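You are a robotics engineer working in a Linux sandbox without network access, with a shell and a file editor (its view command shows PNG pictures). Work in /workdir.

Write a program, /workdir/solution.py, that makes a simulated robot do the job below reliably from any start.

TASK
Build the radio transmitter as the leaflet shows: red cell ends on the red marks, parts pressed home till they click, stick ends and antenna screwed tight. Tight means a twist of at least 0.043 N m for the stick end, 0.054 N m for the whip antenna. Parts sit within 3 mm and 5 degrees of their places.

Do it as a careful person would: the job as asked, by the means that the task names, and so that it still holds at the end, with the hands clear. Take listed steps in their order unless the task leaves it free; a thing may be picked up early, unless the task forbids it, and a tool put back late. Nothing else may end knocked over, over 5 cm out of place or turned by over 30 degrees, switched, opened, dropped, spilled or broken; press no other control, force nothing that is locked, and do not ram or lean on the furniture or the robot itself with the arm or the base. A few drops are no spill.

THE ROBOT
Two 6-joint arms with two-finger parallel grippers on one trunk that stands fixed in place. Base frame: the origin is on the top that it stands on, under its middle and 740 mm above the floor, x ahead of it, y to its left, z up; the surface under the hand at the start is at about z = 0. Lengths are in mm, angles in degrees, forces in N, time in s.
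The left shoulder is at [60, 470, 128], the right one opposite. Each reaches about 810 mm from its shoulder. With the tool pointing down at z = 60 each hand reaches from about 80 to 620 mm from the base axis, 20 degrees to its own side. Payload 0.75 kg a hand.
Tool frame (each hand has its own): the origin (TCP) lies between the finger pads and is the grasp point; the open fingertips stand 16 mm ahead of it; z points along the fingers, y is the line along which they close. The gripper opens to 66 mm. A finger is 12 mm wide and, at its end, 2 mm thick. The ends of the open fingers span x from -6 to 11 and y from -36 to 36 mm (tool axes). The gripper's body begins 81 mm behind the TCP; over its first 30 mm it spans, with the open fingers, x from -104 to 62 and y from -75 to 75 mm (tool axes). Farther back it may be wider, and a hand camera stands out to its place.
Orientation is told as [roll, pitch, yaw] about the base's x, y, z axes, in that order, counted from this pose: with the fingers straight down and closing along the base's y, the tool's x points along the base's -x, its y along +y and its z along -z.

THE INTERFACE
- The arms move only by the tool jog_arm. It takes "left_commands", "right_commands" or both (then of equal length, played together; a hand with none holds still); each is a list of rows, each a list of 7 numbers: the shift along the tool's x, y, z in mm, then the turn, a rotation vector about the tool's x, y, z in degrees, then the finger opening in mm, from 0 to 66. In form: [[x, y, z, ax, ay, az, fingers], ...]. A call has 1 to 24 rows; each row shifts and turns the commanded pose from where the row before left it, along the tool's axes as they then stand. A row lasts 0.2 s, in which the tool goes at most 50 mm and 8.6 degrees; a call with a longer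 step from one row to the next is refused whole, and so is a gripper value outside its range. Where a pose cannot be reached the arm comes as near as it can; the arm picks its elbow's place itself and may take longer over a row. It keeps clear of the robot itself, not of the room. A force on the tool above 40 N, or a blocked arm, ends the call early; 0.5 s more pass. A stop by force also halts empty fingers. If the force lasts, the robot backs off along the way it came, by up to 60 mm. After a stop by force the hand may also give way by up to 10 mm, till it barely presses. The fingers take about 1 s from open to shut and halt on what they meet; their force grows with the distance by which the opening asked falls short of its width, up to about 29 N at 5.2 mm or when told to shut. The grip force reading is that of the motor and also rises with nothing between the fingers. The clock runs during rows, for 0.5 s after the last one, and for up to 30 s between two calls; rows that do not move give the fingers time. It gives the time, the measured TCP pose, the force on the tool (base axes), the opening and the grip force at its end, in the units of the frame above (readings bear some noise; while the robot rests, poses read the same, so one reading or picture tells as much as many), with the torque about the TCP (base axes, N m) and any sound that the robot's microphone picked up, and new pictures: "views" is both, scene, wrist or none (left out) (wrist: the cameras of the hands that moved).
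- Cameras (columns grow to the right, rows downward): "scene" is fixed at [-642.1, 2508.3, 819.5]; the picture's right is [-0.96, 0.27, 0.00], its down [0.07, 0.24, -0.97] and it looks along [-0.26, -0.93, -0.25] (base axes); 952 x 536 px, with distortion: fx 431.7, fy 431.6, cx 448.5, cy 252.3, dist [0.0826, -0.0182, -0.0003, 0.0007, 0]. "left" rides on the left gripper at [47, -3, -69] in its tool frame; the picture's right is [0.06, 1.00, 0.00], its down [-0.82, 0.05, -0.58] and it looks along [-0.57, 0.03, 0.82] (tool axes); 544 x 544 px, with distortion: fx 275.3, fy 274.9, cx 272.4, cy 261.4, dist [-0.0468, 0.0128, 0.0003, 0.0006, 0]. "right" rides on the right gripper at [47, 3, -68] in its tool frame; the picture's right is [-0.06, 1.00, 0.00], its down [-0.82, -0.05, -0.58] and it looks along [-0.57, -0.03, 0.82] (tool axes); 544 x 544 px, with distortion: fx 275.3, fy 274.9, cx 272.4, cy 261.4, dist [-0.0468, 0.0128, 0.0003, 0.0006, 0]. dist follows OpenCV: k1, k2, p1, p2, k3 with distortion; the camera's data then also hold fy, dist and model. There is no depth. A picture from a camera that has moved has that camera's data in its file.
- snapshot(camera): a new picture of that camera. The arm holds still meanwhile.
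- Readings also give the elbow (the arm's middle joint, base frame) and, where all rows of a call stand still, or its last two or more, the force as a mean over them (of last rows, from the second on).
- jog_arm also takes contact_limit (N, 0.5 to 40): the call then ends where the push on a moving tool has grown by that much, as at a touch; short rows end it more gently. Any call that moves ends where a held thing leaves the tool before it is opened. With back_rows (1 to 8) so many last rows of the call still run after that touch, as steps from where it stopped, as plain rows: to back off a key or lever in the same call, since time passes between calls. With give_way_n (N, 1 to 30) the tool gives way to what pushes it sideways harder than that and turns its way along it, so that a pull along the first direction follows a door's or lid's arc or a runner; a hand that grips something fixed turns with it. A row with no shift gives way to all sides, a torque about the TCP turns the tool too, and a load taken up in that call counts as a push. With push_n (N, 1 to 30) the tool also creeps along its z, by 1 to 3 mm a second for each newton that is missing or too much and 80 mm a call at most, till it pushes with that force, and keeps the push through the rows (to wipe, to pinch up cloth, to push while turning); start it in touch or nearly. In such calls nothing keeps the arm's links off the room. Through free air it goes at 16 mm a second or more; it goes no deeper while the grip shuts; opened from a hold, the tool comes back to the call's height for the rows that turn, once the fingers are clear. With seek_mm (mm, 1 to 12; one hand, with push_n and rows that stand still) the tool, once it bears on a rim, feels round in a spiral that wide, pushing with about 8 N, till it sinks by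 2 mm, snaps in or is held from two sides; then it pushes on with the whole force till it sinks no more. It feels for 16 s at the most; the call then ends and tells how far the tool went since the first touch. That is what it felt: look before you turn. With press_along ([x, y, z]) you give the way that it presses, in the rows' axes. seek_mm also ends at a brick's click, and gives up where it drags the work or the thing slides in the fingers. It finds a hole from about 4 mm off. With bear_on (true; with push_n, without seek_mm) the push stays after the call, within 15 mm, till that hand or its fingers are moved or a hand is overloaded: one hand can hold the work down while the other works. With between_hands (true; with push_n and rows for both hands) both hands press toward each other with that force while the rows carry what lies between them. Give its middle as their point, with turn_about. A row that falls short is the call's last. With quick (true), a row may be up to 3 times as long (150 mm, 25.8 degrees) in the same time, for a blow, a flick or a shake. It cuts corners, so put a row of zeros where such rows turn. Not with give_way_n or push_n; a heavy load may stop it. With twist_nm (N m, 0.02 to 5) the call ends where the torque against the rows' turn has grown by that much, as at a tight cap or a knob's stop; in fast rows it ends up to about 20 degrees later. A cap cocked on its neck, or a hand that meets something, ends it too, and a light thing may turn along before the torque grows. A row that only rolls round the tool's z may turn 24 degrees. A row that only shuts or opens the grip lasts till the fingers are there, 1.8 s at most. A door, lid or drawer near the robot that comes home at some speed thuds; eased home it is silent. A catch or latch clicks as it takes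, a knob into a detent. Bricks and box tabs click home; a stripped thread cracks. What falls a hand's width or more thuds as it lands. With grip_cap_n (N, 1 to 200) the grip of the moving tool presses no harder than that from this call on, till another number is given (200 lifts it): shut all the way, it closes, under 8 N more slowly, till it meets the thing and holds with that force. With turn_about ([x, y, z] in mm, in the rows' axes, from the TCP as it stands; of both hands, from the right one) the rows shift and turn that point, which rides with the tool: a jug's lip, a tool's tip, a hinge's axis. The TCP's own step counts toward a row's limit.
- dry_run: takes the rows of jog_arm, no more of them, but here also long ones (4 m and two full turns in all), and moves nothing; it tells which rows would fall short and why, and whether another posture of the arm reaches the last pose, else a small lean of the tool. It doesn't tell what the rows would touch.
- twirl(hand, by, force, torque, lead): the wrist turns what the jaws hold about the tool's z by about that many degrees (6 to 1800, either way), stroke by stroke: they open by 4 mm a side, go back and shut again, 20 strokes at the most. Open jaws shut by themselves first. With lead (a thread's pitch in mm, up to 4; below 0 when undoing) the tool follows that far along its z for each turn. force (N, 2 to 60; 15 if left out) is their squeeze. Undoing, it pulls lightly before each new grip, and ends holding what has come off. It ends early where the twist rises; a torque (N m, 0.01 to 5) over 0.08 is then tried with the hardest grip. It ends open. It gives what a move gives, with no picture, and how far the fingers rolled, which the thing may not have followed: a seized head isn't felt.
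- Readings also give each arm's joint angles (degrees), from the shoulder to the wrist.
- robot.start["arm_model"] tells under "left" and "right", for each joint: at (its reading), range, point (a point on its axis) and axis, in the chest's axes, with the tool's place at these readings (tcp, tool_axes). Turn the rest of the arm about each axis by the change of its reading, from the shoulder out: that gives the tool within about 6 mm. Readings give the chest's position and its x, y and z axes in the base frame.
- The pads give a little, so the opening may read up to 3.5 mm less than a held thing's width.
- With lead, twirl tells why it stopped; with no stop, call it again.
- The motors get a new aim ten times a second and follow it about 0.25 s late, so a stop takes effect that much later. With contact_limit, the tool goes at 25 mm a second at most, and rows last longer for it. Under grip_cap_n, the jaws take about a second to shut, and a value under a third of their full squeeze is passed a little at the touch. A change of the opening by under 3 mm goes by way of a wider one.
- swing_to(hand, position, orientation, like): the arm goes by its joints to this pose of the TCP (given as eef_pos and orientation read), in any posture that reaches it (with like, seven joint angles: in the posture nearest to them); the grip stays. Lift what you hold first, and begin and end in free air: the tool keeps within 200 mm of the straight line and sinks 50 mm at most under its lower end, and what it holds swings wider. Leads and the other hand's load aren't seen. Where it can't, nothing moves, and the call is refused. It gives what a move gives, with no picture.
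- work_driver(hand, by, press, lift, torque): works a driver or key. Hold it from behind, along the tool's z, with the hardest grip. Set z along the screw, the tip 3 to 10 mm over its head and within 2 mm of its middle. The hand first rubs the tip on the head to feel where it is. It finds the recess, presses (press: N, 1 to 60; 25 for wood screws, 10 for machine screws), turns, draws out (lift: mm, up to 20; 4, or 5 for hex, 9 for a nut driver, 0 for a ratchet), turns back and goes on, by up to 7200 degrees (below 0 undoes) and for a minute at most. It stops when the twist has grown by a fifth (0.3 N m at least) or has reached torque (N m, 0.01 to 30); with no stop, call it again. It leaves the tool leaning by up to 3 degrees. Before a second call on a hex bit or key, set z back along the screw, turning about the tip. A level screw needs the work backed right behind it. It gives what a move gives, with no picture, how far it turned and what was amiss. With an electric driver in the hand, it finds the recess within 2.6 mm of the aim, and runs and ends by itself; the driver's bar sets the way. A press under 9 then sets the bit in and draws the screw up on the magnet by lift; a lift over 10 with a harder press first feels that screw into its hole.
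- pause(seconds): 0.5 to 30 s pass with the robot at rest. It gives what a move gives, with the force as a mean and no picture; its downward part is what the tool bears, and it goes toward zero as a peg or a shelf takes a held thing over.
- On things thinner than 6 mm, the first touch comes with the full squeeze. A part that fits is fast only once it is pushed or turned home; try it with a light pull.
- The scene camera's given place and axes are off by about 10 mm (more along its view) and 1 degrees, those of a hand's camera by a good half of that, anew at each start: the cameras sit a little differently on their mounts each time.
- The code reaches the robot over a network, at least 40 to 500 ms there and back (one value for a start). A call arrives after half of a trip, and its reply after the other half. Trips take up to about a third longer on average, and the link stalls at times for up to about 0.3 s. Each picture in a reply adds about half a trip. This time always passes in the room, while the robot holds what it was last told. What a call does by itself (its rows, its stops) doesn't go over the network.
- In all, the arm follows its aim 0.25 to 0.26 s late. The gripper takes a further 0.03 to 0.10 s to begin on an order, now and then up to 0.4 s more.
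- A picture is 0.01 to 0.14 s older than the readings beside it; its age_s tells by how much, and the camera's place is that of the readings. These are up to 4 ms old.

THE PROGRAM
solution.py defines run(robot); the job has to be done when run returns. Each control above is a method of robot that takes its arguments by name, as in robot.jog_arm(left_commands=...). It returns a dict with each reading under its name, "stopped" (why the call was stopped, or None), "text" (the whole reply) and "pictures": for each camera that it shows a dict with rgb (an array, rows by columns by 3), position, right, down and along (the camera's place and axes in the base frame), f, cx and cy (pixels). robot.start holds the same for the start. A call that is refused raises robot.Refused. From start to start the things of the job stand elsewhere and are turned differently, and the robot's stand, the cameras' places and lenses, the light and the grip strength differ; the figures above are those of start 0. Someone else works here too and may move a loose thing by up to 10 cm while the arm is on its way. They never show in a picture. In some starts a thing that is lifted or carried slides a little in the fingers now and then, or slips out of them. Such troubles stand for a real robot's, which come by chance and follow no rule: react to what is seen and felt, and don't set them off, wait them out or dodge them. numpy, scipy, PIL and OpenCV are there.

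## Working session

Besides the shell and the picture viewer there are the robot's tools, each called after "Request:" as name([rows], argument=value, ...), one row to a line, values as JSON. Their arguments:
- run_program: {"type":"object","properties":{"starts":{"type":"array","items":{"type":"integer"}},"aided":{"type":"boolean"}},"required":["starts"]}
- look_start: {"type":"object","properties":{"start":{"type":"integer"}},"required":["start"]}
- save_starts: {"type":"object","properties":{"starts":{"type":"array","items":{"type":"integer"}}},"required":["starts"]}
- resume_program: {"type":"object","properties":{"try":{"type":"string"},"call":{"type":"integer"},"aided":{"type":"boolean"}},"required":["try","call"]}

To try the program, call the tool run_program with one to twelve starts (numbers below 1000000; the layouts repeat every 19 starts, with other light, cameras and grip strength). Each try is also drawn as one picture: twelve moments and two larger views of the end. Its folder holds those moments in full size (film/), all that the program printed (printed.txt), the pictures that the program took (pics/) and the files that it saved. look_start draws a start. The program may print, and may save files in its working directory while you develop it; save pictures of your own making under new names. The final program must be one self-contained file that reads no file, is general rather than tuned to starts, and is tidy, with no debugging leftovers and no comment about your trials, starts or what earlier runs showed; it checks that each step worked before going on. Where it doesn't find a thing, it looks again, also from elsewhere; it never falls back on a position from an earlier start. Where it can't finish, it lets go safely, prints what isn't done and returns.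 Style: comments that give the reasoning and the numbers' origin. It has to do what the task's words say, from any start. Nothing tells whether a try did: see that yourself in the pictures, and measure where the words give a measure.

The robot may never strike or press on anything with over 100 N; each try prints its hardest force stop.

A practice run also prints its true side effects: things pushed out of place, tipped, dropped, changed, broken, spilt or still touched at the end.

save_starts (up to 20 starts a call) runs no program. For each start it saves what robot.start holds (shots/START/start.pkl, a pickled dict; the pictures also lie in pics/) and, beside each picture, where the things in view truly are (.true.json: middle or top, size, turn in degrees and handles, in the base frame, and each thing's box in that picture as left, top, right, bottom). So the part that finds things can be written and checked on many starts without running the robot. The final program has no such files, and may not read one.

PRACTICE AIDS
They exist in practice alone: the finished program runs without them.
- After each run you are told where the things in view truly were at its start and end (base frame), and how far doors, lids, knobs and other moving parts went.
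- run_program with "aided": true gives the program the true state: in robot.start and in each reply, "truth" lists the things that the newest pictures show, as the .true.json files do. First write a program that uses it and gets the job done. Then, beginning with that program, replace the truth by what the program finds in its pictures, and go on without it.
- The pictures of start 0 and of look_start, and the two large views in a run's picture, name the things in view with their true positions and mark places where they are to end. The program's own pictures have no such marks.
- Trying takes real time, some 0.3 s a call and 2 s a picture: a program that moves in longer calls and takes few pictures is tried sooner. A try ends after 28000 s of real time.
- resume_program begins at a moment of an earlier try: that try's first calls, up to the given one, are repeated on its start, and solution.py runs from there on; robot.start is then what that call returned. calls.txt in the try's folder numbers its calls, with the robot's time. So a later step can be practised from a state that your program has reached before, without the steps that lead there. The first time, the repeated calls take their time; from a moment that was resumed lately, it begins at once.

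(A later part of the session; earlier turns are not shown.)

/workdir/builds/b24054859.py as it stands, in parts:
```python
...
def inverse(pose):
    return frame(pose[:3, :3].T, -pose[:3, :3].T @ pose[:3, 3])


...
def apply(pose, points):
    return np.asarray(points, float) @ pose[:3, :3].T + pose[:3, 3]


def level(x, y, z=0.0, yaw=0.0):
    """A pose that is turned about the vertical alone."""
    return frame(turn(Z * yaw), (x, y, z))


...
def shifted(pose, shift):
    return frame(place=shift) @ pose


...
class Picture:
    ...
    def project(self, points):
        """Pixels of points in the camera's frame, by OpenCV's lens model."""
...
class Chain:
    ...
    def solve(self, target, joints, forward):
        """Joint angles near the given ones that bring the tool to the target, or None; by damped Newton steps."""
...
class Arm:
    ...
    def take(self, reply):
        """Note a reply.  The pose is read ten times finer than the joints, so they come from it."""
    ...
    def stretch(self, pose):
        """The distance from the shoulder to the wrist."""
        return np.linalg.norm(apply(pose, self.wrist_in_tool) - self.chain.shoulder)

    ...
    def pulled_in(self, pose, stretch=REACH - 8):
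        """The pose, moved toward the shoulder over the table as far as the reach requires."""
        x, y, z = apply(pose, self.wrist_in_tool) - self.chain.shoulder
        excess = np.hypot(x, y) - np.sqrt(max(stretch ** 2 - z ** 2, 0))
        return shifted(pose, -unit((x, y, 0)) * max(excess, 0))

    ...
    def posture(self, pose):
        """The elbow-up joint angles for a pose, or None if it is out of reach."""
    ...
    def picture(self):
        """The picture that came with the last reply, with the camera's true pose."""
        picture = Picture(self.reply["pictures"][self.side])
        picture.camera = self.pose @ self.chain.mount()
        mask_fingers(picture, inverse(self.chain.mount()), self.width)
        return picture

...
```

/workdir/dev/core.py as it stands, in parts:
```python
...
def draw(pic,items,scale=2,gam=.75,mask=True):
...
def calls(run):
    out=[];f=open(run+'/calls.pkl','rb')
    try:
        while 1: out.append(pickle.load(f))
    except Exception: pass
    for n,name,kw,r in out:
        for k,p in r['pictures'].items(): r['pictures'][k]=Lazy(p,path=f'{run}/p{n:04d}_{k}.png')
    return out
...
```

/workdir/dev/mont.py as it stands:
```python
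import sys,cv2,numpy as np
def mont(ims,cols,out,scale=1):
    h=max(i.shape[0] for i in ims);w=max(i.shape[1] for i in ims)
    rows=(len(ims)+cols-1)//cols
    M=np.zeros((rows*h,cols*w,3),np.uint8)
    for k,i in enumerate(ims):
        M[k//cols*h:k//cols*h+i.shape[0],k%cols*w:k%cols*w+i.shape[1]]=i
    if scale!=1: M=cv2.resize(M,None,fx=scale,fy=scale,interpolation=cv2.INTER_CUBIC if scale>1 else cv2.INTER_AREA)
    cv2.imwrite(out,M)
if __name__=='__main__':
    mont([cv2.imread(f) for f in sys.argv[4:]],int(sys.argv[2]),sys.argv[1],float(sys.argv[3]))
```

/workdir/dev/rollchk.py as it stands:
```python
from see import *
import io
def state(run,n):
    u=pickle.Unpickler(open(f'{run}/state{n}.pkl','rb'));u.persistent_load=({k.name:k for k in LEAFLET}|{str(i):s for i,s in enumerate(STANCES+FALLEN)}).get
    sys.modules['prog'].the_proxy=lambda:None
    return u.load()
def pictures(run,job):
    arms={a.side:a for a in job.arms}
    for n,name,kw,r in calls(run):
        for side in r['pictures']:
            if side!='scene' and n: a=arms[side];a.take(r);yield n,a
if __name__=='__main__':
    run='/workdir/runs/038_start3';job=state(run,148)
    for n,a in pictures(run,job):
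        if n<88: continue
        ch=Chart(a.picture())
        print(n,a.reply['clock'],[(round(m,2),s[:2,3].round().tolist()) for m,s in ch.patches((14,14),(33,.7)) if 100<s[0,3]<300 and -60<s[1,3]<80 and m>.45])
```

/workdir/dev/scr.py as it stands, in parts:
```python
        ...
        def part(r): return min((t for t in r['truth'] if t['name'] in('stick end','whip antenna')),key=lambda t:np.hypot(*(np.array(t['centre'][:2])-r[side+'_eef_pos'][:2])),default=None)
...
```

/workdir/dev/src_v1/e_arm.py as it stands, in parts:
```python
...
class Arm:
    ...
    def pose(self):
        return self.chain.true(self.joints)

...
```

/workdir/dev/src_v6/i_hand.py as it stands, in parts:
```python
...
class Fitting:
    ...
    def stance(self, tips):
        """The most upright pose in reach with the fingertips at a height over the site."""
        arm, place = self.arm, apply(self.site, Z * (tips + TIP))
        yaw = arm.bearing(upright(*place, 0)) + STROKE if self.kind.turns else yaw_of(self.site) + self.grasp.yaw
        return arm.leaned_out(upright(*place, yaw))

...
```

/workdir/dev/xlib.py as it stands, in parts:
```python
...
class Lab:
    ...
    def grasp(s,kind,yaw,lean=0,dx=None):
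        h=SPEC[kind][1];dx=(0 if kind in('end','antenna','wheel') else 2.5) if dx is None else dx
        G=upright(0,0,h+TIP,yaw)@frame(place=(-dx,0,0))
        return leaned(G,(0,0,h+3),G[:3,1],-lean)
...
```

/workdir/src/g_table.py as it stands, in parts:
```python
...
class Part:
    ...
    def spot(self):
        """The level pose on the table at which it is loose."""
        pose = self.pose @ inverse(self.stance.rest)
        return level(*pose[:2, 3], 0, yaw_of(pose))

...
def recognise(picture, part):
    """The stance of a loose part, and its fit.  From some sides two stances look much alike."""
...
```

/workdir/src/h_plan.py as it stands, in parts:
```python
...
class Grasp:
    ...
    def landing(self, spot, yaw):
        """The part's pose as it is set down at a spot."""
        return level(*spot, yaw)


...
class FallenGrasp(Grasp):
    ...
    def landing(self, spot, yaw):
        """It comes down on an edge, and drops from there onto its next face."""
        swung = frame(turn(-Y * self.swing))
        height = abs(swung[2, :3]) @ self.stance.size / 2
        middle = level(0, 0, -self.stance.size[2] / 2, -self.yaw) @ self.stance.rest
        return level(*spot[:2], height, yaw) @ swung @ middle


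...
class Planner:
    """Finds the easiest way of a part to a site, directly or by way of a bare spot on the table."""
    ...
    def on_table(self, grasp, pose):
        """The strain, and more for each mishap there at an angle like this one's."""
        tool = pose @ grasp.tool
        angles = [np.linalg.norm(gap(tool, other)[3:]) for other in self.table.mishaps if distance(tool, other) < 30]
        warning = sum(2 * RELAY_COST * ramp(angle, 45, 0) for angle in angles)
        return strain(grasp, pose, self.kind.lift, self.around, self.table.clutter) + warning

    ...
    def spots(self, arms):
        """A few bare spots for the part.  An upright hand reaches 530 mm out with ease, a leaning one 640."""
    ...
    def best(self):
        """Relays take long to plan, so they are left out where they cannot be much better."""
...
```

Request:
resume_program(try="039_start12", call=200)

```text
start 12: the program crashed; ended at 626 s after 52 calls; force stops 0; side effects: tx aerial is still touched; picture: runs/041_start12/film.png
truly, at the start (base frame, mm): transmitter case middle [323.0, 109.0, 20.0], turned -91.0 degrees; stick gimbal middle [423.0, 347.0, 23.0], turned -31.0 degrees; gimbal bezel middle [306.0, 329.0, 8.0], turned -165.0 degrees; stick end middle [330.0, 241.0, 8.0], turned 87.0 degrees; button module middle [332.0, -134.0, 14.0], turned -92.0 degrees; trim wheel middle [456.0, 275.0, 8.0], turned -164.0 degrees; gimbal bezel middle [275.0, 440.0, 8.0], turned 152.0 degrees; stick end middle [433.0, 44.0, 8.0], turned 111.0 degrees; trim wheel middle [563.0, -177.0, 8.0], turned -70.0 degrees; round cell middle [393.0, -33.0, 9.0], turned 179.0 degrees; battery cover middle [474.0, 51.0, 11.0], turned -91.0 degrees; whip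 antenna middle [490.0, -140.0, 48.0], turned -90.0 degrees; drone battery middle [290.0, -230.0, 11.0], turned -84.0 degrees; flight controller middle [380.0, -230.0, 4.0], turned -102.0 degrees; nose camera middle [457.0, -232.0, 11.0], turned -60.0 degrees; top deck middle [316.0, -310.0, 16.0], turned -90.0 degrees
truly, at the end (base frame, mm): transmitter case middle [320.0, 110.0, 20.0], turned -89.0 degrees; stick gimbal middle [423.0, 347.0, 23.0], turned -31.0 degrees; screen module middle [326.0, 110.0, 31.0], turned -89.0 degrees; round cell middle [271.0, 149.0, 29.0], turned -89.0 degrees; round cell middle [272.0, 69.0, 29.0], turned -90.0 degrees; battery cover middle [474.0, 51.0, 11.0], turned -91.0 degrees; whip antenna middle [433.0, -100.0, 78.0], turned 21.0 degrees; nose camera middle [457.0, -232.0, 11.0], turned -60.0 degrees; flight controller middle [380.0, -230.0, 4.0], turned -102.0 degrees; top deck middle [316.0, -310.0, 16.0], turned -90.0 degrees; drone battery middle [290.0, -230.0, 11.0], turned -84.0 degrees; quadcopter frame middle [365.0, -480.0, 36.0], turned -90.0 degrees; speed controller middle [445.0, -310.0, 4.0], turned 0.0 degrees; radio receiver middle [510.0, -305.0, 9.0], turned -10.0 degrees; transmitter leaflet middle [639.0, 102.0, 133.0], turned -90.0 degrees; quadcopter leaflet middle [639.0, -510.0, 133.0], turned -90.0 degrees
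Trouble: a pose is out of reach.
Trouble: a pose is out of reach.
Trouble: a pose is out of reach.
Trouble: a pose is out of reach.
Trouble: a pose is out of reach.
Trouble: a pose is out of reach.
Not done: cover not fitted, gimbal not fitted, gimbal not fitted, bezel not fitted, bezel not fitted, stick end not fitted, stick end not fitted, antenna not fitted.
Traceback (most recent call last):
  File "/workdir/builds/b24054859.py", line 2362, in run
    job.finish()
    ~~~~~~~~~~^^
  File "/workdir/builds/b24054859.py", line 2269, in finish
    self.free_hands()
    ~~~~~~~~~~~~~~~^^
  File "/workdir/builds/b24054859.py", line 2233, in free_hands
    self.put_down(Planner(self.table, self.arms, load.part, load.kind.sites[0]).refuge(load.grasp))
    ~~~~~~~~~~~~~^^^^^^^^^^^^^^^^^^^^^^^^^^^^^^^^^^^^^^^^^^^^^^^^^^^^^^^^^^^^^^^^^^^^^^^^^^^^^^^^^^
  File "/workdir/builds/b24054859.py", line 2162, in put_down
    picture = set_down(load, goal)
  File "/workdir/builds/b24054859.py", line 1806, in set_down
    travel(arm, arm.pulled_in(load.tool_for(shifted(goal, Z * 20))), load, views="wrist")
    ~~~~~~^^^^^^^^^^^^^^^^^^^^^^^^^^^^^^^^^^^^^^^^^^^^^^^^^^^^^^^^^^^^^^^^^^^^^^^^^^^^^^^
  File "/workdir/builds/b24054859.py", line 1675, in travel
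    arm.move(aloft(arm.pose), aloft(target), target, pace=(30, 45, 25), **options)
    ~~~~~~~~^^^^^^^^^^^^^^^^^^^^^^^^^^^^^^^^^^^^^^^^^^^^^^^^^^^^^^^^^^^^^^^^^^^^^^
  File "/workdir/builds/b24054859.py", line 995, in move
    for joints in self.path(targets, pace):
                  ~~~~~~~~~^^^^^^^^^^^^^^^
  File "/workdir/builds/b24054859.py", line 972, in path
    raise Trouble("a pose is out of reach")
prog.Trouble: a pose is out of reach
```

Request:
run_program(starts=[3,25])

```text
start 3: the program ran to its end; ended at 322 s after 107 calls; force stops 0; side effects: none; picture: runs/042_start3/film.png
truly, at the start (base frame, mm): transmitter case middle [353.0, 31.0, 20.0], turned -90.0 degrees; stick gimbal middle [211.0, 83.0, 23.0], turned 157.0 degrees; stick gimbal middle [290.0, 183.0, 23.0], turned 62.0 degrees; screen module middle [180.0, 167.0, 11.0], turned 176.0 degrees; gimbal bezel middle [431.0, 238.0, 8.0], turned -20.0 degrees; stick end middle [448.0, -238.0, 8.0], turned 142.0 degrees; button module middle [475.0, -98.0, 14.0], turned 90.0 degrees; trim wheel middle [216.0, -114.0, 8.0], turned 93.0 degrees; round cell middle [414.0, -127.0, 9.0], turned 165.0 degrees; gimbal bezel middle [157.0, 274.0, 8.0], turned -35.0 degrees; stick end middle [242.0, -13.0, 8.0], turned -147.0 degrees; button module middle [453.0, -61.0, 14.0], turned -96.0 degrees; trim wheel middle [176.0, -68.0, 8.0], turned -47.0 degrees; round cell middle [378.0, -188.0, 9.0], turned 162.0 degrees; battery cover middle [482.0, 57.0, 11.0], turned 100.0 degrees; whip antenna middle [490.0, -190.0, 48.0], turned -90.0 degrees
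truly, at the end (base frame, mm): transmitter case middle [353.0, 31.0, 20.0], turned -90.0 degrees; stick gimbal middle [211.0, 83.0, 23.0], turned 157.0 degrees; stick gimbal middle [290.0, 183.0, 23.0], turned 62.0 degrees; screen module middle [180.0, 167.0, 11.0], turned 176.0 degrees; gimbal bezel middle [431.0, 238.0, 8.0], turned -20.0 degrees; stick end middle [176.0, -194.0, 8.0], turned 178.0 degrees; button module middle [475.0, -98.0, 14.0], turned 90.0 degrees; trim wheel middle [216.0, -114.0, 8.0], turned 93.0 degrees; round cell middle [414.0, -127.0, 9.0], turned 165.0 degrees; gimbal bezel middle [157.0, 274.0, 8.0], turned -35.0 degrees; button module middle [453.0, -61.0, 14.0], turned -96.0 degrees; trim wheel middle [116.0, -42.0, 8.0], turned 82.0 degrees; round cell middle [378.0, -188.0, 9.0], turned 162.0 degrees; battery cover middle [482.0, 57.0, 11.0], turned 100.0 degrees; whip antenna middle [490.0, -190.0, 48.0], turned -90.0 degrees; propeller tube middle [297.0, 475.0, 43.0], turned -90.0 degrees

start 25: the program ran to its end; ended at 328 s after 109 calls; force stops 0; side effects: none; picture: runs/042_start25/film.png
truly, at the start (base frame, mm): transmitter case middle [351.0, 54.0, 20.0], turned -89.0 degrees; stick gimbal middle [318.0, 196.0, 23.0], turned -68.0 degrees; stick gimbal middle [328.0, 293.0, 23.0], turned 0.0 degrees; screen module middle [245.0, 313.0, 11.0], turned -168.0 degrees; gimbal bezel middle [163.0, 172.0, 8.0], turned 44.0 degrees; button module middle [363.0, -111.0, 14.0], turned 169.0 degrees; trim wheel middle [168.0, 23.0, 8.0], turned 174.0 degrees; round cell middle [77.0, -97.0, 9.0], turned 8.0 degrees; gimbal bezel middle [268.0, 444.0, 8.0], turned 120.0 degrees; stick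 end middle [501.0, 0.0, 8.0], turned 59.0 degrees; trim wheel middle [459.0, -48.0, 8.0], turned -151.0 degrees; round cell middle [277.0, -167.0, 9.0], turned -173.0 degrees; battery cover middle [479.0, 165.0, 11.0], turned -106.0 degrees; whip antenna middle [490.0, -140.0, 48.0], turned -90.0 degrees; drone battery middle [290.0, -230.0, 11.0], turned -84.0 degrees; flight controller middle [380.0, -230.0, 4.0], turned -102.0 degrees
truly, at the end (base frame, mm): transmitter case middle [351.0, 54.0, 20.0], turned -89.0 degrees; stick gimbal middle [318.0, 196.0, 23.0], turned -68.0 degrees; stick gimbal middle [328.0, 293.0, 23.0], turned 0.0 degrees; screen module middle [245.0, 313.0, 11.0], turned -168.0 degrees; gimbal bezel middle [163.0, 172.0, 8.0], turned 44.0 degrees; button module middle [190.0, -120.0, 8.0], turned 30.0 degrees; trim wheel middle [168.0, 23.0, 8.0], turned 174.0 degrees; round cell middle [77.0, -97.0, 9.0], turned 8.0 degrees; gimbal bezel middle [268.0, 444.0, 8.0], turned 120.0 degrees; button module middle [133.0, 70.0, 7.0], turned -150.0 degrees; trim wheel middle [222.0, 59.0, 8.0], turned 152.0 degrees; round cell middle [277.0, -167.0, 9.0], turned -173.0 degrees; battery cover middle [479.0, 165.0, 11.0], turned -106.0 degrees; whip antenna middle [490.0, -140.0, 48.0], turned -90.0 degrees; propeller tube middle [297.0, 525.0, 43.0], turned -90.0 degrees; field battery middle [225.0, 515.0, 28.0], turned -115.0 degrees
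```

```bash
cd /workdir; sed -n '25,70p' runs/041_start12/log.txt | cut -c1-300; for s in 3 25; do echo == $s; grep -v -E "sight|fingers|find case|touch down|spare|   down" runs/042_start$s/log.txt | cut -c1-420; done
```

```text
[222 62s]   ENTERED cell 0 25.81
[223 65s]    press 10 [274.68 149.85  28.46] F [ 2.3 -1.   5. ] 
[224 69s]    press 18 [274.37 149.95  27.56] F [ 3.7 -5.7  6.8] 
[225 72s]    * jog_arm None ['heard: snap']
[225 72s]    press 25 [273.64 150.58  23.93] F [ 5.6 -7.9 12.4] snap
[228 77s] STATE saved
[228 78s] PLAN antenna [ 455.27 -109.26] right 180 10 18.00 relay [ 456.25 -141.81] 120.00
[230 85s]    stances *90:0.79/46.1 0:0.27/-32.4
[230 85s]    part 0.79 62.52 [ 0.05  2.18  1.28  0.89  0.02 -0.  ]
[233 90s]    down [0.72 0.68 0.17]
[235 97s]    held 0.73 66.76 change [-3.41  0.17 -1.09  0.3   1.97  0.03] vs ideal [-3.24  0.17 -1.36  0.3   1.97  0.03] w 10.60 
[236 103s]    held 0.74 68.84 change [-0.7   0.19 -0.48  0.12  0.31  0.01] vs ideal [-3.95  0.36 -1.81  0.43  2.28  0.03] w 10.60 
[238 107s]    touch down -0.50 1.94 [0.1  0.95] F [ 1.4 -0.3  6.3]
[239 109s]    touch down -3.00 1.84 [0.1  0.95] F [-1.6 -1.3  7.2]
[240 111s]    let go at [0.07 0.76 2.11] 89.93
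[242 115s]    stances *90:0.86/57.9 0:0.27/-31.4
[242 115s]    part 0.86 69.54 [0.04 1.88 0.54 0.2  0.02 0.  ]
[242 116s] PLAN antenna [ 454.45 -141.33] left 0 38.00 9.00 relay [ 433.33 -104.45] 119.81
[244 124s]    stances *90:0.97/74.8 0:0.12/-79.8
[244 124s]    part 0.97 77.37 [ 0.13  3.   -1.98 -0.05 -0.01 -0.  ]
[250 133s]    down [0.64 1.33 0.11]
[252 139s]    held 0.72 40.50 change [-1.98  0.59  0.57  0.6   1.13 -0.18] vs ideal [-0.59  0.59  0.49  0.6   1.13 -0.18] w 9.70 
[252 139s] TROUBLE a pose is out of reach [('place', 'goal = self.fetch(kind)'), ('fetch', 'self.put_down(plan.goal)'), ('put_down', 'picture = set_down(load, goal)'), ('set_down', 'travel(arm, arm.pulled_in(load.tool_for(shifted(goal, Z * 20'), ('travel', 'arm.move(aloft(arm.pose), aloft(target), t
[252 139s] TROUBLE a pose is out of reach [('free_hands', 'self.put_down(Planner(self.table, self.arms, load.part, load'), ('put_down', 'picture = set_down(load, goal)'), ('set_down', 'travel(arm, arm.pulled_in(load.tool_for(shifted(goal, Z * 20'), ('travel', 'arm.move(aloft(arm.pose), aloft(target)
[252 139s] TROUBLE a pose is out of reach [('free_hands', 'self.put_down(Planner(self.table, self.arms, load.part, load'), ('put_down', 'picture = set_down(load, goal)'), ('set_down', 'travel(arm, arm.pulled_in(load.tool_for(shifted(goal, Z * 20'), ('travel', 'arm.move(aloft(arm.pose), aloft(target)
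[252 139s] TROUBLE a pose is out of reach [('free_hands', 'self.put_down(Planner(self.table, self.arms, load.part, load'), ('put_down', 'picture = set_down(load, goal)'), ('set_down', 'travel(arm, arm.pulled_in(load.tool_for(shifted(goal, Z * 20'), ('travel', 'arm.move(aloft(arm.pose), aloft(target)
[252 139s] TROUBLE a pose is out of reach [('free_hands', 'self.put_down(Planner(self.table, self.arms, load.part, load'), ('put_down', 'picture = set_down(load, goal)'), ('set_down', 'travel(arm, arm.pulled_in(load.tool_for(shifted(goal, Z * 20'), ('travel', 'arm.move(aloft(arm.pose), aloft(target)
[252 139s] TROUBLE a pose is out of reach [('free_hands', 'self.put_down(Planner(self.table, self.arms, load.part, load'), ('put_down', 'picture = set_down(load, goal)'), ('set_down', 'travel(arm, arm.pulled_in(load.tool_for(shifted(goal, Z * 20'), ('travel', 'arm.move(aloft(arm.pose), aloft(target)
[252 139s] GIVING UP the step with the antenna keeps failing
[252 139s] Traceback (most recent call last):
  File "/workdir/builds/b24054859.py", line 2362, in run
    job.finish()
    ~~~~~~~~~~^^
  File "/workdir/builds/b24054859.py", line 2269, in finish
    self.free_hands()
    ~~~~~~~~~~~~~~~^^
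  File "/workdir/builds/b24054859.py", line 2233, in free_hands
    self.put_down(Planner(self.table, self.arms, load.part, load.kind.sites[0]).refuge(load.grasp))
    ~~~~~~~~~~~~~^^^^^^^^^^^^^^^^^^^^^^^^^^^^^^^^^^^^^^^^^^^^^^^^^^^^^^^^^^^^^^^^^^^^^^^^^^^^^^^^^^
  File "/workdir/builds/b24054859.py", line 2162, in put_down
    picture = set_down(load, goal)
  File "/workdir/builds/b24054859.py", line 1806, in set_down
    travel(arm, arm.pulled_in(load.tool_for(shifted(goal, Z * 20))), load, views="wrist")
    ~~~~~~^^^^^^^^^^^^^^^^^^^^^^^^^^^^^^^^^^^^^^^^^^^^^^^^^^^^^^^^^^^^^^^^^^^^^^^^^^^^^^^
  File "/workdir/builds/b24054859.py", line 1675, in travel
    arm.move(aloft(arm.pose), aloft(target), target, pace=(30, 45, 25), **options)
== 3
[45 161s] SURVEY 15 15 cover 484,59,100 0.83; bezel 157,272,55 0.70; bezel 431,242,70 0.57; screen 181,165,176 0.90; gimbal 292,182,62 0.96; gimbal 213,82,67 0.94; cell 381,-186,162 0.79; cell 417,-124,165 0.78; antenna 492,-188,0 0.79; wheel 179,-66,0 0.98; wheel 220,-112,0 0.94; button 479,-95,-86 0.93; button 457,-58,-94 0.78; stick end 450,-236,0 0.89; stick end 244,-12,0 0.89;
[45 161s] TOPPLE button 9.72
[45 161s] TOPPLE button inf
[45 161s] TOPPLE wheel 0.00
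[47 177s]    stances *0:0.93/42.3 90:0.71/20.9 180:0.95/45.0
[47 177s]    hole -0.02283454 top
[47 177s]    part 0.93 45.78 [-0.06 -3.4   0.36 -0.02 -0.    0.  ]
[52 190s]    held 0.99 30.93 change [ 0.04  0.12  0.46 -1.45 -0.24 -0.09] vs ideal [ 0.04  0.51  1.2  -1.45 -0.24 -0.09] w 16.00 
[54 200s]    held 0.90 28.39 change [-0.01  0.17  0.09  0.34  0.01  0.  ] vs ideal [ 0.03  0.68  1.29 -1.11 -0.22 -0.08] w 16.00 
[59 213s]    let go at [-0.84 -0.77  1.06] 76.82
[61 217s]    stances *90:0.77/20.1 0:0.41/-5.3 180:0.44/-3.8
[61 217s]    part 0.77 28.46 [-0.05  3.99  0.84 12.84 -0.01 -0.  ]
[61 217s] TOPPLE wheel inf
[61 217s] TOPPLE stick end 0.07
[63 227s]    stances *0:0.88/35.6 90:0.56/5.2 180:0.93/40.3
[63 227s]    hole 0.005268812 top
[63 227s]    part 0.88 41.20 [ 0.22 -0.68  0.43  0.01  0.01  0.  ]
[70 241s]    held 0.88 22.69 change [-0.84  0.47  1.02 -1.67 -2.73  0.03] vs ideal [-0.31  0.16  0.56 -1.67 -2.73  0.03] w 12.50 
[72 252s]    held 0.88 22.87 change [-0.42  0.27  0.44 -0.49 -0.85 -0.  ] vs ideal [-0.75  0.45  0.97 -2.16 -3.58  0.03] w 12.50 
[76 263s]    let go at [0.49 0.4  0.1 ] 75.99
[78 268s]    stances *90:0.86/24.3 0:0.43/-4.0 180:0.43/-3.9
[78 268s]    part 0.86 29.11 [-0.07  5.33  1.29  3.07 -0.    0.  ]
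[78 268s] TOPPLE stick end 3.36
[79 274s]    stances *90:0.95/42.9 0:0.68/17.8 180:0.68/17.2
[79 274s]    hole 0.4890828 bottom
[79 274s]    part 0.95 45.23 [-0.13 -0.06 -0.95  0.36 -0.    0.  ]
[84 283s]    held 0.91 22.34 change [-0.02 -0.03  0.5  -0.07  0.53 -0.02] vs ideal [-0.85 -0.03  1.12 -0.07  0.53 -0.02] w 12.50 
[85 291s]    held 0.94 23.08 change [ 0.1   0.    0.04  0.   -0.05  0.  ] vs ideal [-0.75 -0.03  1.16 -0.07  0.48 -0.02] w 12.50 
[89 299s]    let go at [ 0.06  0.12 -0.04] 13.99
[91 303s]    stances *180:0.71/10.8 0:0.71/10.8 90:0.33/-10.2
[91 303s]    hole 0.5705843 bottom
[91 303s]    part 0.71 18.36 [-3.38 -0.26 -0.06 -0.    0.   -0.  ]
[91 303s] STATE saved
[107 363s] SURVEY 15 15 cover 484,59,100 0.83; bezel 157,272,55 0.70; bezel 431,242,70 0.60; screen 181,165,176 0.86; gimbal 292,182,62 0.95; gimbal 213,82,67 0.94; cell 417,-124,165 0.79; cell 381,-186,162 0.78; antenna 492,-188,0 0.78; wheel 219,-112,0 0.99; wheel 119,-42,0 0.81; button 479,-95,-87 0.88; button 457,-59,-94 0.82; stick end 244,-12,0 0.84; stick end 179,-192,0 0.83;
[107 363s] END
== 25
[45 158s] SURVEY 15 15 cover 483,165,73 0.96; bezel 272,444,30 0.71; bezel 167,172,43 0.66; screen 248,313,-167 0.85; gimbal 321,196,21 0.86; gimbal 331,294,0 0.86; cell 281,-167,-172 0.79; cell 81,-96,7 0.67; antenna 494,-140,0 0.82; wheel 464,-47,0 0.95; wheel 171,23,0 0.94; button 368,-112,-10 0.81; button 180,65,-69 0.70; stick end 92,-173,0 0.87; stick end 505,0,0 0.87;
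[45 158s] TOPPLE button 0.60
[47 174s]    stances *0:0.85/54.2 90:0.56/6.3 90:0.61/11.3
[47 174s]    part 0.85 65.57 [-2.34  0.79  0.31  0.01 -0.01 -1.77]
[52 186s]    held 0.75 41.85 change [ 0.82  0.04  0.61 -0.19  0.32 -0.19] vs ideal [ 0.3   0.04  0.63 -0.19  0.32 -0.19] w 12.90 
[53 194s]    held 0.70 39.56 change [ 0.87 -0.03  0.18 -0.   -0.53 -0.01] vs ideal [ 1.17  0.01  0.81 -0.19 -0.21 -0.2 ] w 12.90 
[57 204s]    let go at [-0.03  0.41 -0.57] 76.03
[59 209s]    stances *90:0.37/-11.2 0:0.22/-32.1 90:0.28/-20.3
[59 209s]    part 0.37 16.59 [ -0.01   0.31  20.43 178.79  -0.    -0.  ]
[59 209s] TOPPLE button 0.23
[63 226s]    stances *0:0.88/60.5 90:0.41/-10.5 90:0.59/10.2
[63 226s]    part 0.88 69.93 [-0.1   0.11  0.13  0.    0.    1.1 ]
[68 236s]    held 0.69 38.25 change [ 0.01  0.24  0.24 -1.06 -0.15 -0.09] vs ideal [ 0.01 -0.21  0.78 -1.06 -0.15 -0.09] w 14.80 
[70 246s]    held 0.72 40.10 change [-0.02  0.27 -0.07 -0.06  0.04  0.03] vs ideal [-0.01  0.06  0.71 -1.12 -0.11 -0.06] w 14.80 
[75 256s]    let go at [-0.63  0.02 -1.31] 76.17
[77 265s]    stances *90:0.37/-11.6 0:0.12/-47.0 90:0.33/-16.4
[77 265s]    part 0.37 16.70 [-0.05  0.49  1.52 10.45 -0.   -0.  ]
[77 265s] TOPPLE wheel 4.03
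[78 271s]    stances *0:0.77/26.7 90:0.63/13.3 180:0.79/28.1
[78 271s]    hole 0.083021164 top
[78 271s]    part 0.77 37.79 [-2.15 -0.38  0.25 -0.02  0.    0.  ]
[84 283s]    held 1.00 28.56 change [-0.05  0.04  0.89 -1.32 -0.09 -0.03] vs ideal [-0.05  0.27  0.35 -1.32 -0.09 -0.03] w 15.50 
[85 292s]    held 0.97 27.69 change [ 0.04  0.14  0.05  0.31 -0.02 -0.01] vs ideal [-0.    0.41  0.4  -1.01 -0.11 -0.04] w 15.50 
[90 303s]    let go at [ 0.34  0.99 -0.35] 76.45
[92 307s]    stances *90:0.95/28.4 0:0.49/-0.8 180:0.46/-2.3
[92 307s]    part 0.95 29.98 [-0.08  2.15  1.22 14.31 -0.   -0.  ]
[92 307s] TOPPLE wheel inf
[92 307s] TOPPLE stick end 0.00
[93 313s]    stances *0:0.00/-inf 90:0.00/-inf 180:0.00/-inf
[93 313s]    part 0.00 0.00 [-11.78   3.98   0.    -0.     0.     0.  ]
[94 316s]    stances *0:0.00/-inf 90:0.00/-inf 180:0.00/-inf
[94 316s]    part 0.00 0.00 [12.54 11.52  0.01 -0.    0.   -0.  ]
[94 316s] TROUBLE the stick end is not where it was
[94 316s] STATE saved
[109 372s] SURVEY 15 15 cover 483,165,73 0.95; bezel 271,444,30 0.70; bezel 167,172,43 0.65; screen 248,313,-168 0.90; gimbal 321,196,21 0.87; gimbal 332,293,0 0.85; cell 280,-167,-172 0.79; cell 82,-97,7 0.68; antenna 494,-140,0 0.81; wheel 171,23,0 0.95; wheel 226,59,0 0.71; button 138,71,25 0.72; button 197,-121,27 0.61; stick end 147,-220,0 0.93; stick end 505,0,0 0.87;
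[109 373s] END
```

```bash
cd /workdir/dev; cat > lb.py <<'P'
from rollchk import *
run='/workdir/runs/042_start25';job=state(run,94)
parts=[p for p in job.table.loose if p.kind is BUTTON]
ims=[]
for n,a in pictures(run,job):
    if n in (59,77):
        pic=a.picture();part=parts[n==77];print(n,part.pose.round(2),part.spot()[:3,3])
        st,fit=recognise(pic,part)
        im=draw(pic,[(st.shape,fit.pose)],3,mask=False);im2=draw(pic,[(st.shape,inverse(pic.camera)@part.pose)],3,mask=False);im0=draw(pic,[],3,mask=False)
        u,v=(pic.project(apply(inverse(pic.camera),part.spot()[:3,3]))*3).astype(int).ravel()
        ims+=[i[max(v-220,0):v+220,u-220:u+220] for i in (im0,im2,im)]
mont(ims,3,'/workdir/tmp/a.png')
P
python lb.py; cat > ant.py <<'P'
from rollchk import *
run='/workdir/runs/041_start12';job=state(run,228)
a=job.arms[0]
for n,name,kw,r in calls(run):
    if n==252: a.take(r)
print(a.joints,a.chain.ranges.T,a.stretch(a.pose),a.pose)
for z in (0,20,40,60,80):
    p=a.pulled_in(shifted(a.pose,Z*z));print(z,a.posture(p),a.chain.solve(p,a.joints,a.chain.true))
P
python ant.py
```

```text
59 [[   0.     -0.5     0.86  186.33]
 [   0.      0.86    0.5  -124.03]
 [  -1.      0.      0.      8.  ]
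 [   0.      0.      0.      1.  ]] [ 194.96 -118.99    0.  ]
[55.45 44.18 55.97  3.71 44.71 -4.52] [[-175. -104.    2. -175. -105. -175.]
 [ 175.   70.  178.  175.  126.  175.]] 559.889066790439 [[ -0.4    0.86   0.31 424.56]
 [  0.69   0.51  -0.52 -88.92]
 [ -0.61  -0.    -0.79  91.74]
 [  0.     0.     0.     1.  ]]
0 [55.45 44.19 55.97  3.7  44.71 -4.52] [55.45 44.18 55.97  3.71 44.71 -4.52]
20 [55.46 43.4  53.55  3.55 47.91 -4.29] [55.46 43.4  53.55  3.54 47.91 -4.29]
40 [55.46 42.9  50.63  3.39 51.32 -4.07] [55.46 42.9  50.62  3.4  51.33 -4.08]
60 [55.47 42.75 47.09  3.26 55.02 -3.86] [55.47 42.75 47.08  3.27 55.02 -3.87]
80 [55.47 43.03 42.74  3.14 59.07 -3.65] [55.47 43.04 42.73  3.15 59.08 -3.66]Traceback (most recent call last):
  File "/workdir/dev/lb.py", line 8, in <module>
    st,fit=recognise(pic,part)
           ~~~~~~~~~^^^^^^^^^^
  File "/workdir/src/g_table.py", line 137, in recognise
    say('   stances', *['%s%d:%.2f/%.1f' % ('*' * (s is part.stance), np.degrees(np.arccos(s.rest[2, 2].round(3))), f.support, f.merit) for s, f in fits.items()])  # DEV
    ^^^
NameError: name 'say' is not defined
```

View /workdir/tmp/a.png

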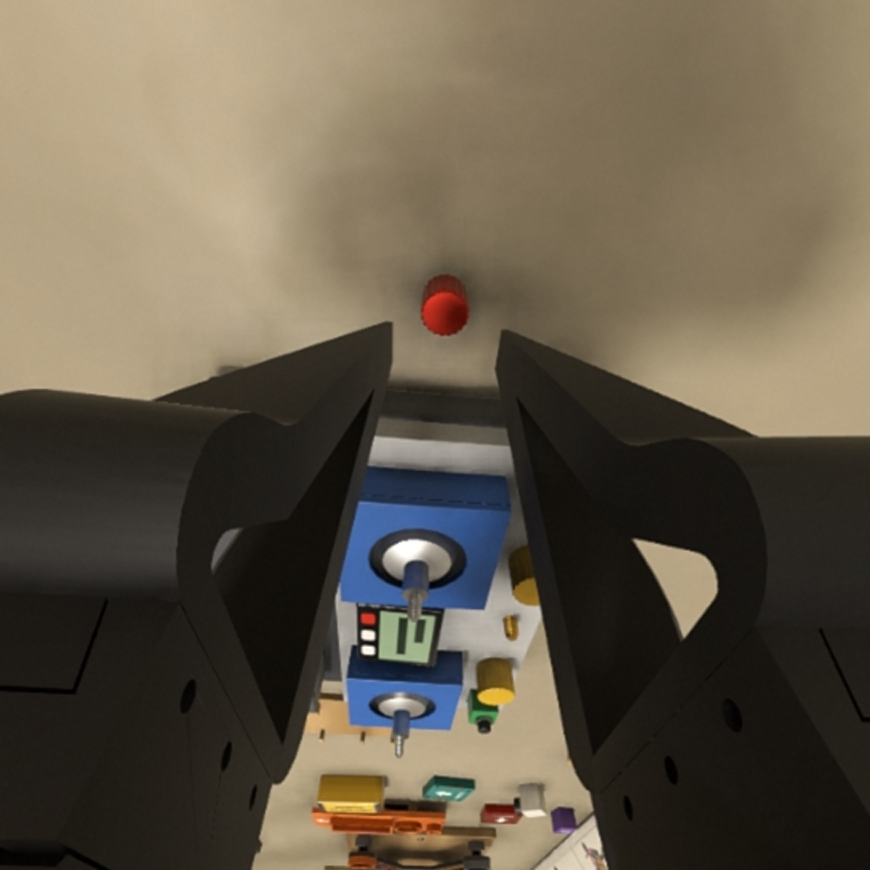

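```bash
cd /workdir/dev; head -20 core.py; sed -i '1a import core;core.say=print' lb.py; python lb.py; cat >> ant.py <<'P'
part=[p for p in job.table.loose if p.kind is ANTENNA][0]
part.pose=level(454.45,-141.33,0,120)@part.stance.rest
part.pose[:2,3]=454.45,-141.33
P=Planner(job.table,job.arms,part,(0,59));plan=P.best();print(plan.cost,plan.grasp.arm.side,plan.goal)
print(P.spots([a]))
for spot in P.spots([a]):
  for yaw in YAWS:
    g=plan.grasp.landing(spot,yaw);c=P.on_table(plan.grasp,g)
    if c<np.inf:
        print(spot,yaw,round(c,1),[a.posture(a.pulled_in(shifted(g@plan.grasp.tool,Z*z))) for z in (0,20,71,100)])
P
python ant.py | tail -22
```

```text
import glob,sys
sys.path.insert(0,'/workdir/dev')
for _f in sorted(glob.glob('/workdir/src/[a-y]_*.py')): exec(compile(open(_f).read(),_f,'exec'))
import pickle,time
from mont import mont
np.set_printoptions(precision=2,suppress=True,linewidth=170)
def draw(pic,items,scale=2,gam=.75,mask=True):
    im=(255*(np.clip(pic.colours[...,::-1],0,255)/255)**gam).astype(np.uint8)
    im=cv2.resize(im,None,fx=scale,fy=scale,interpolation=cv2.INTER_CUBIC)
    if mask:
        cs,_=cv2.findContours(cv2.resize(pic.free,None,fx=scale,fy=scale,interpolation=0),cv2.RETR_LIST,cv2.CHAIN_APPROX_SIMPLE);cv2.drawContours(im,cs,-1,(0,160,255),1)
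    for shape,T in items:
        p,uv,n,t,w=shape.outline(pic,T)
        if len(p)==0: continue
        off,st=pic.edges(uv,n,t,2)
        for q,o,s in zip(uv,off,st): cv2.circle(im,tuple((((q+.5)*scale-.5)*16).astype(int).tolist()),14,(0,255,0) if abs(o)<1 and s>.09 else (255,0,255),-1,cv2.LINE_AA,4)
    return im
def fit_dims(keys,views,rounds=(4,3,2,2),verbose=True,sig=3):
    """views: list of dict(pic,make,pose,prior[,expected]); joint GN on D[keys] and the poses (Schur)."""
    D0={k:D[k] for k in keys}
59 [[   0.     -0.5     0.86  186.33]
 [   0.      0.86    0.5  -124.03]
 [  -1.      0.      0.      8.  ]
 [   0.      0.      0.      1.  ]] [ 194.96 -118.99    0.  ]
   stances *90:0.37/-11.2 0:0.22/-32.1 90:0.28/-20.3
77 [[  0.     0.72   0.69 127.53]
 [ -0.     0.69  -0.72  82.4 ]
 [ -1.     0.     0.     8.  ]
 [  0.     0.     0.     1.  ]] [134.47  75.2    0.  ]
   stances *90:0.37/-11.6 0:0.12/-47.0 90:0.33/-16.4
[55.45 44.18 55.97  3.71 44.71 -4.52] [[-175. -104.    2. -175. -105. -175.]
 [ 175.   70.  178.  175.  126.  175.]] 559.889066790439 [[ -0.4    0.86   0.31 424.56]
 [  0.69   0.51  -0.52 -88.92]
 [ -0.61  -0.    -0.79  91.74]
 [  0.     0.     0.     1.  ]]
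0 [55.45 44.19 55.97  3.7  44.71 -4.52] [55.45 44.18 55.97  3.71 44.71 -4.52]
20 [55.46 43.4  53.55  3.55 47.91 -4.29] [55.46 43.4  53.55  3.54 47.91 -4.29]
40 [55.46 42.9  50.63  3.39 51.32 -4.07] [55.46 42.9  50.62  3.4  51.33 -4.08]
60 [55.47 42.75 47.09  3.26 55.02 -3.86] [55.47 42.75 47.08  3.27 55.02 -3.87]
80 [55.47 43.03 42.74  3.14 59.07 -3.65] [55.47 43.04 42.73  3.15 59.08 -3.66]
9.000000405428242 left [[  -0.5    -0.87   -0.    433.2 ]
 [   0.87   -0.5    -0.   -104.52]
 [   0.      0.      1.      0.  ]
 [   0.      0.      0.      1.  ]]
[array([210., -15.,   0.]), array([165., -45.,   0.]), array([195.,  45.,   0.])]
[195.  45.   0.] 60 4.4 [array([ 84.1 ,  55.8 ,  46.81, -30.68, 121.76, -40.05]), None, None, None]
```

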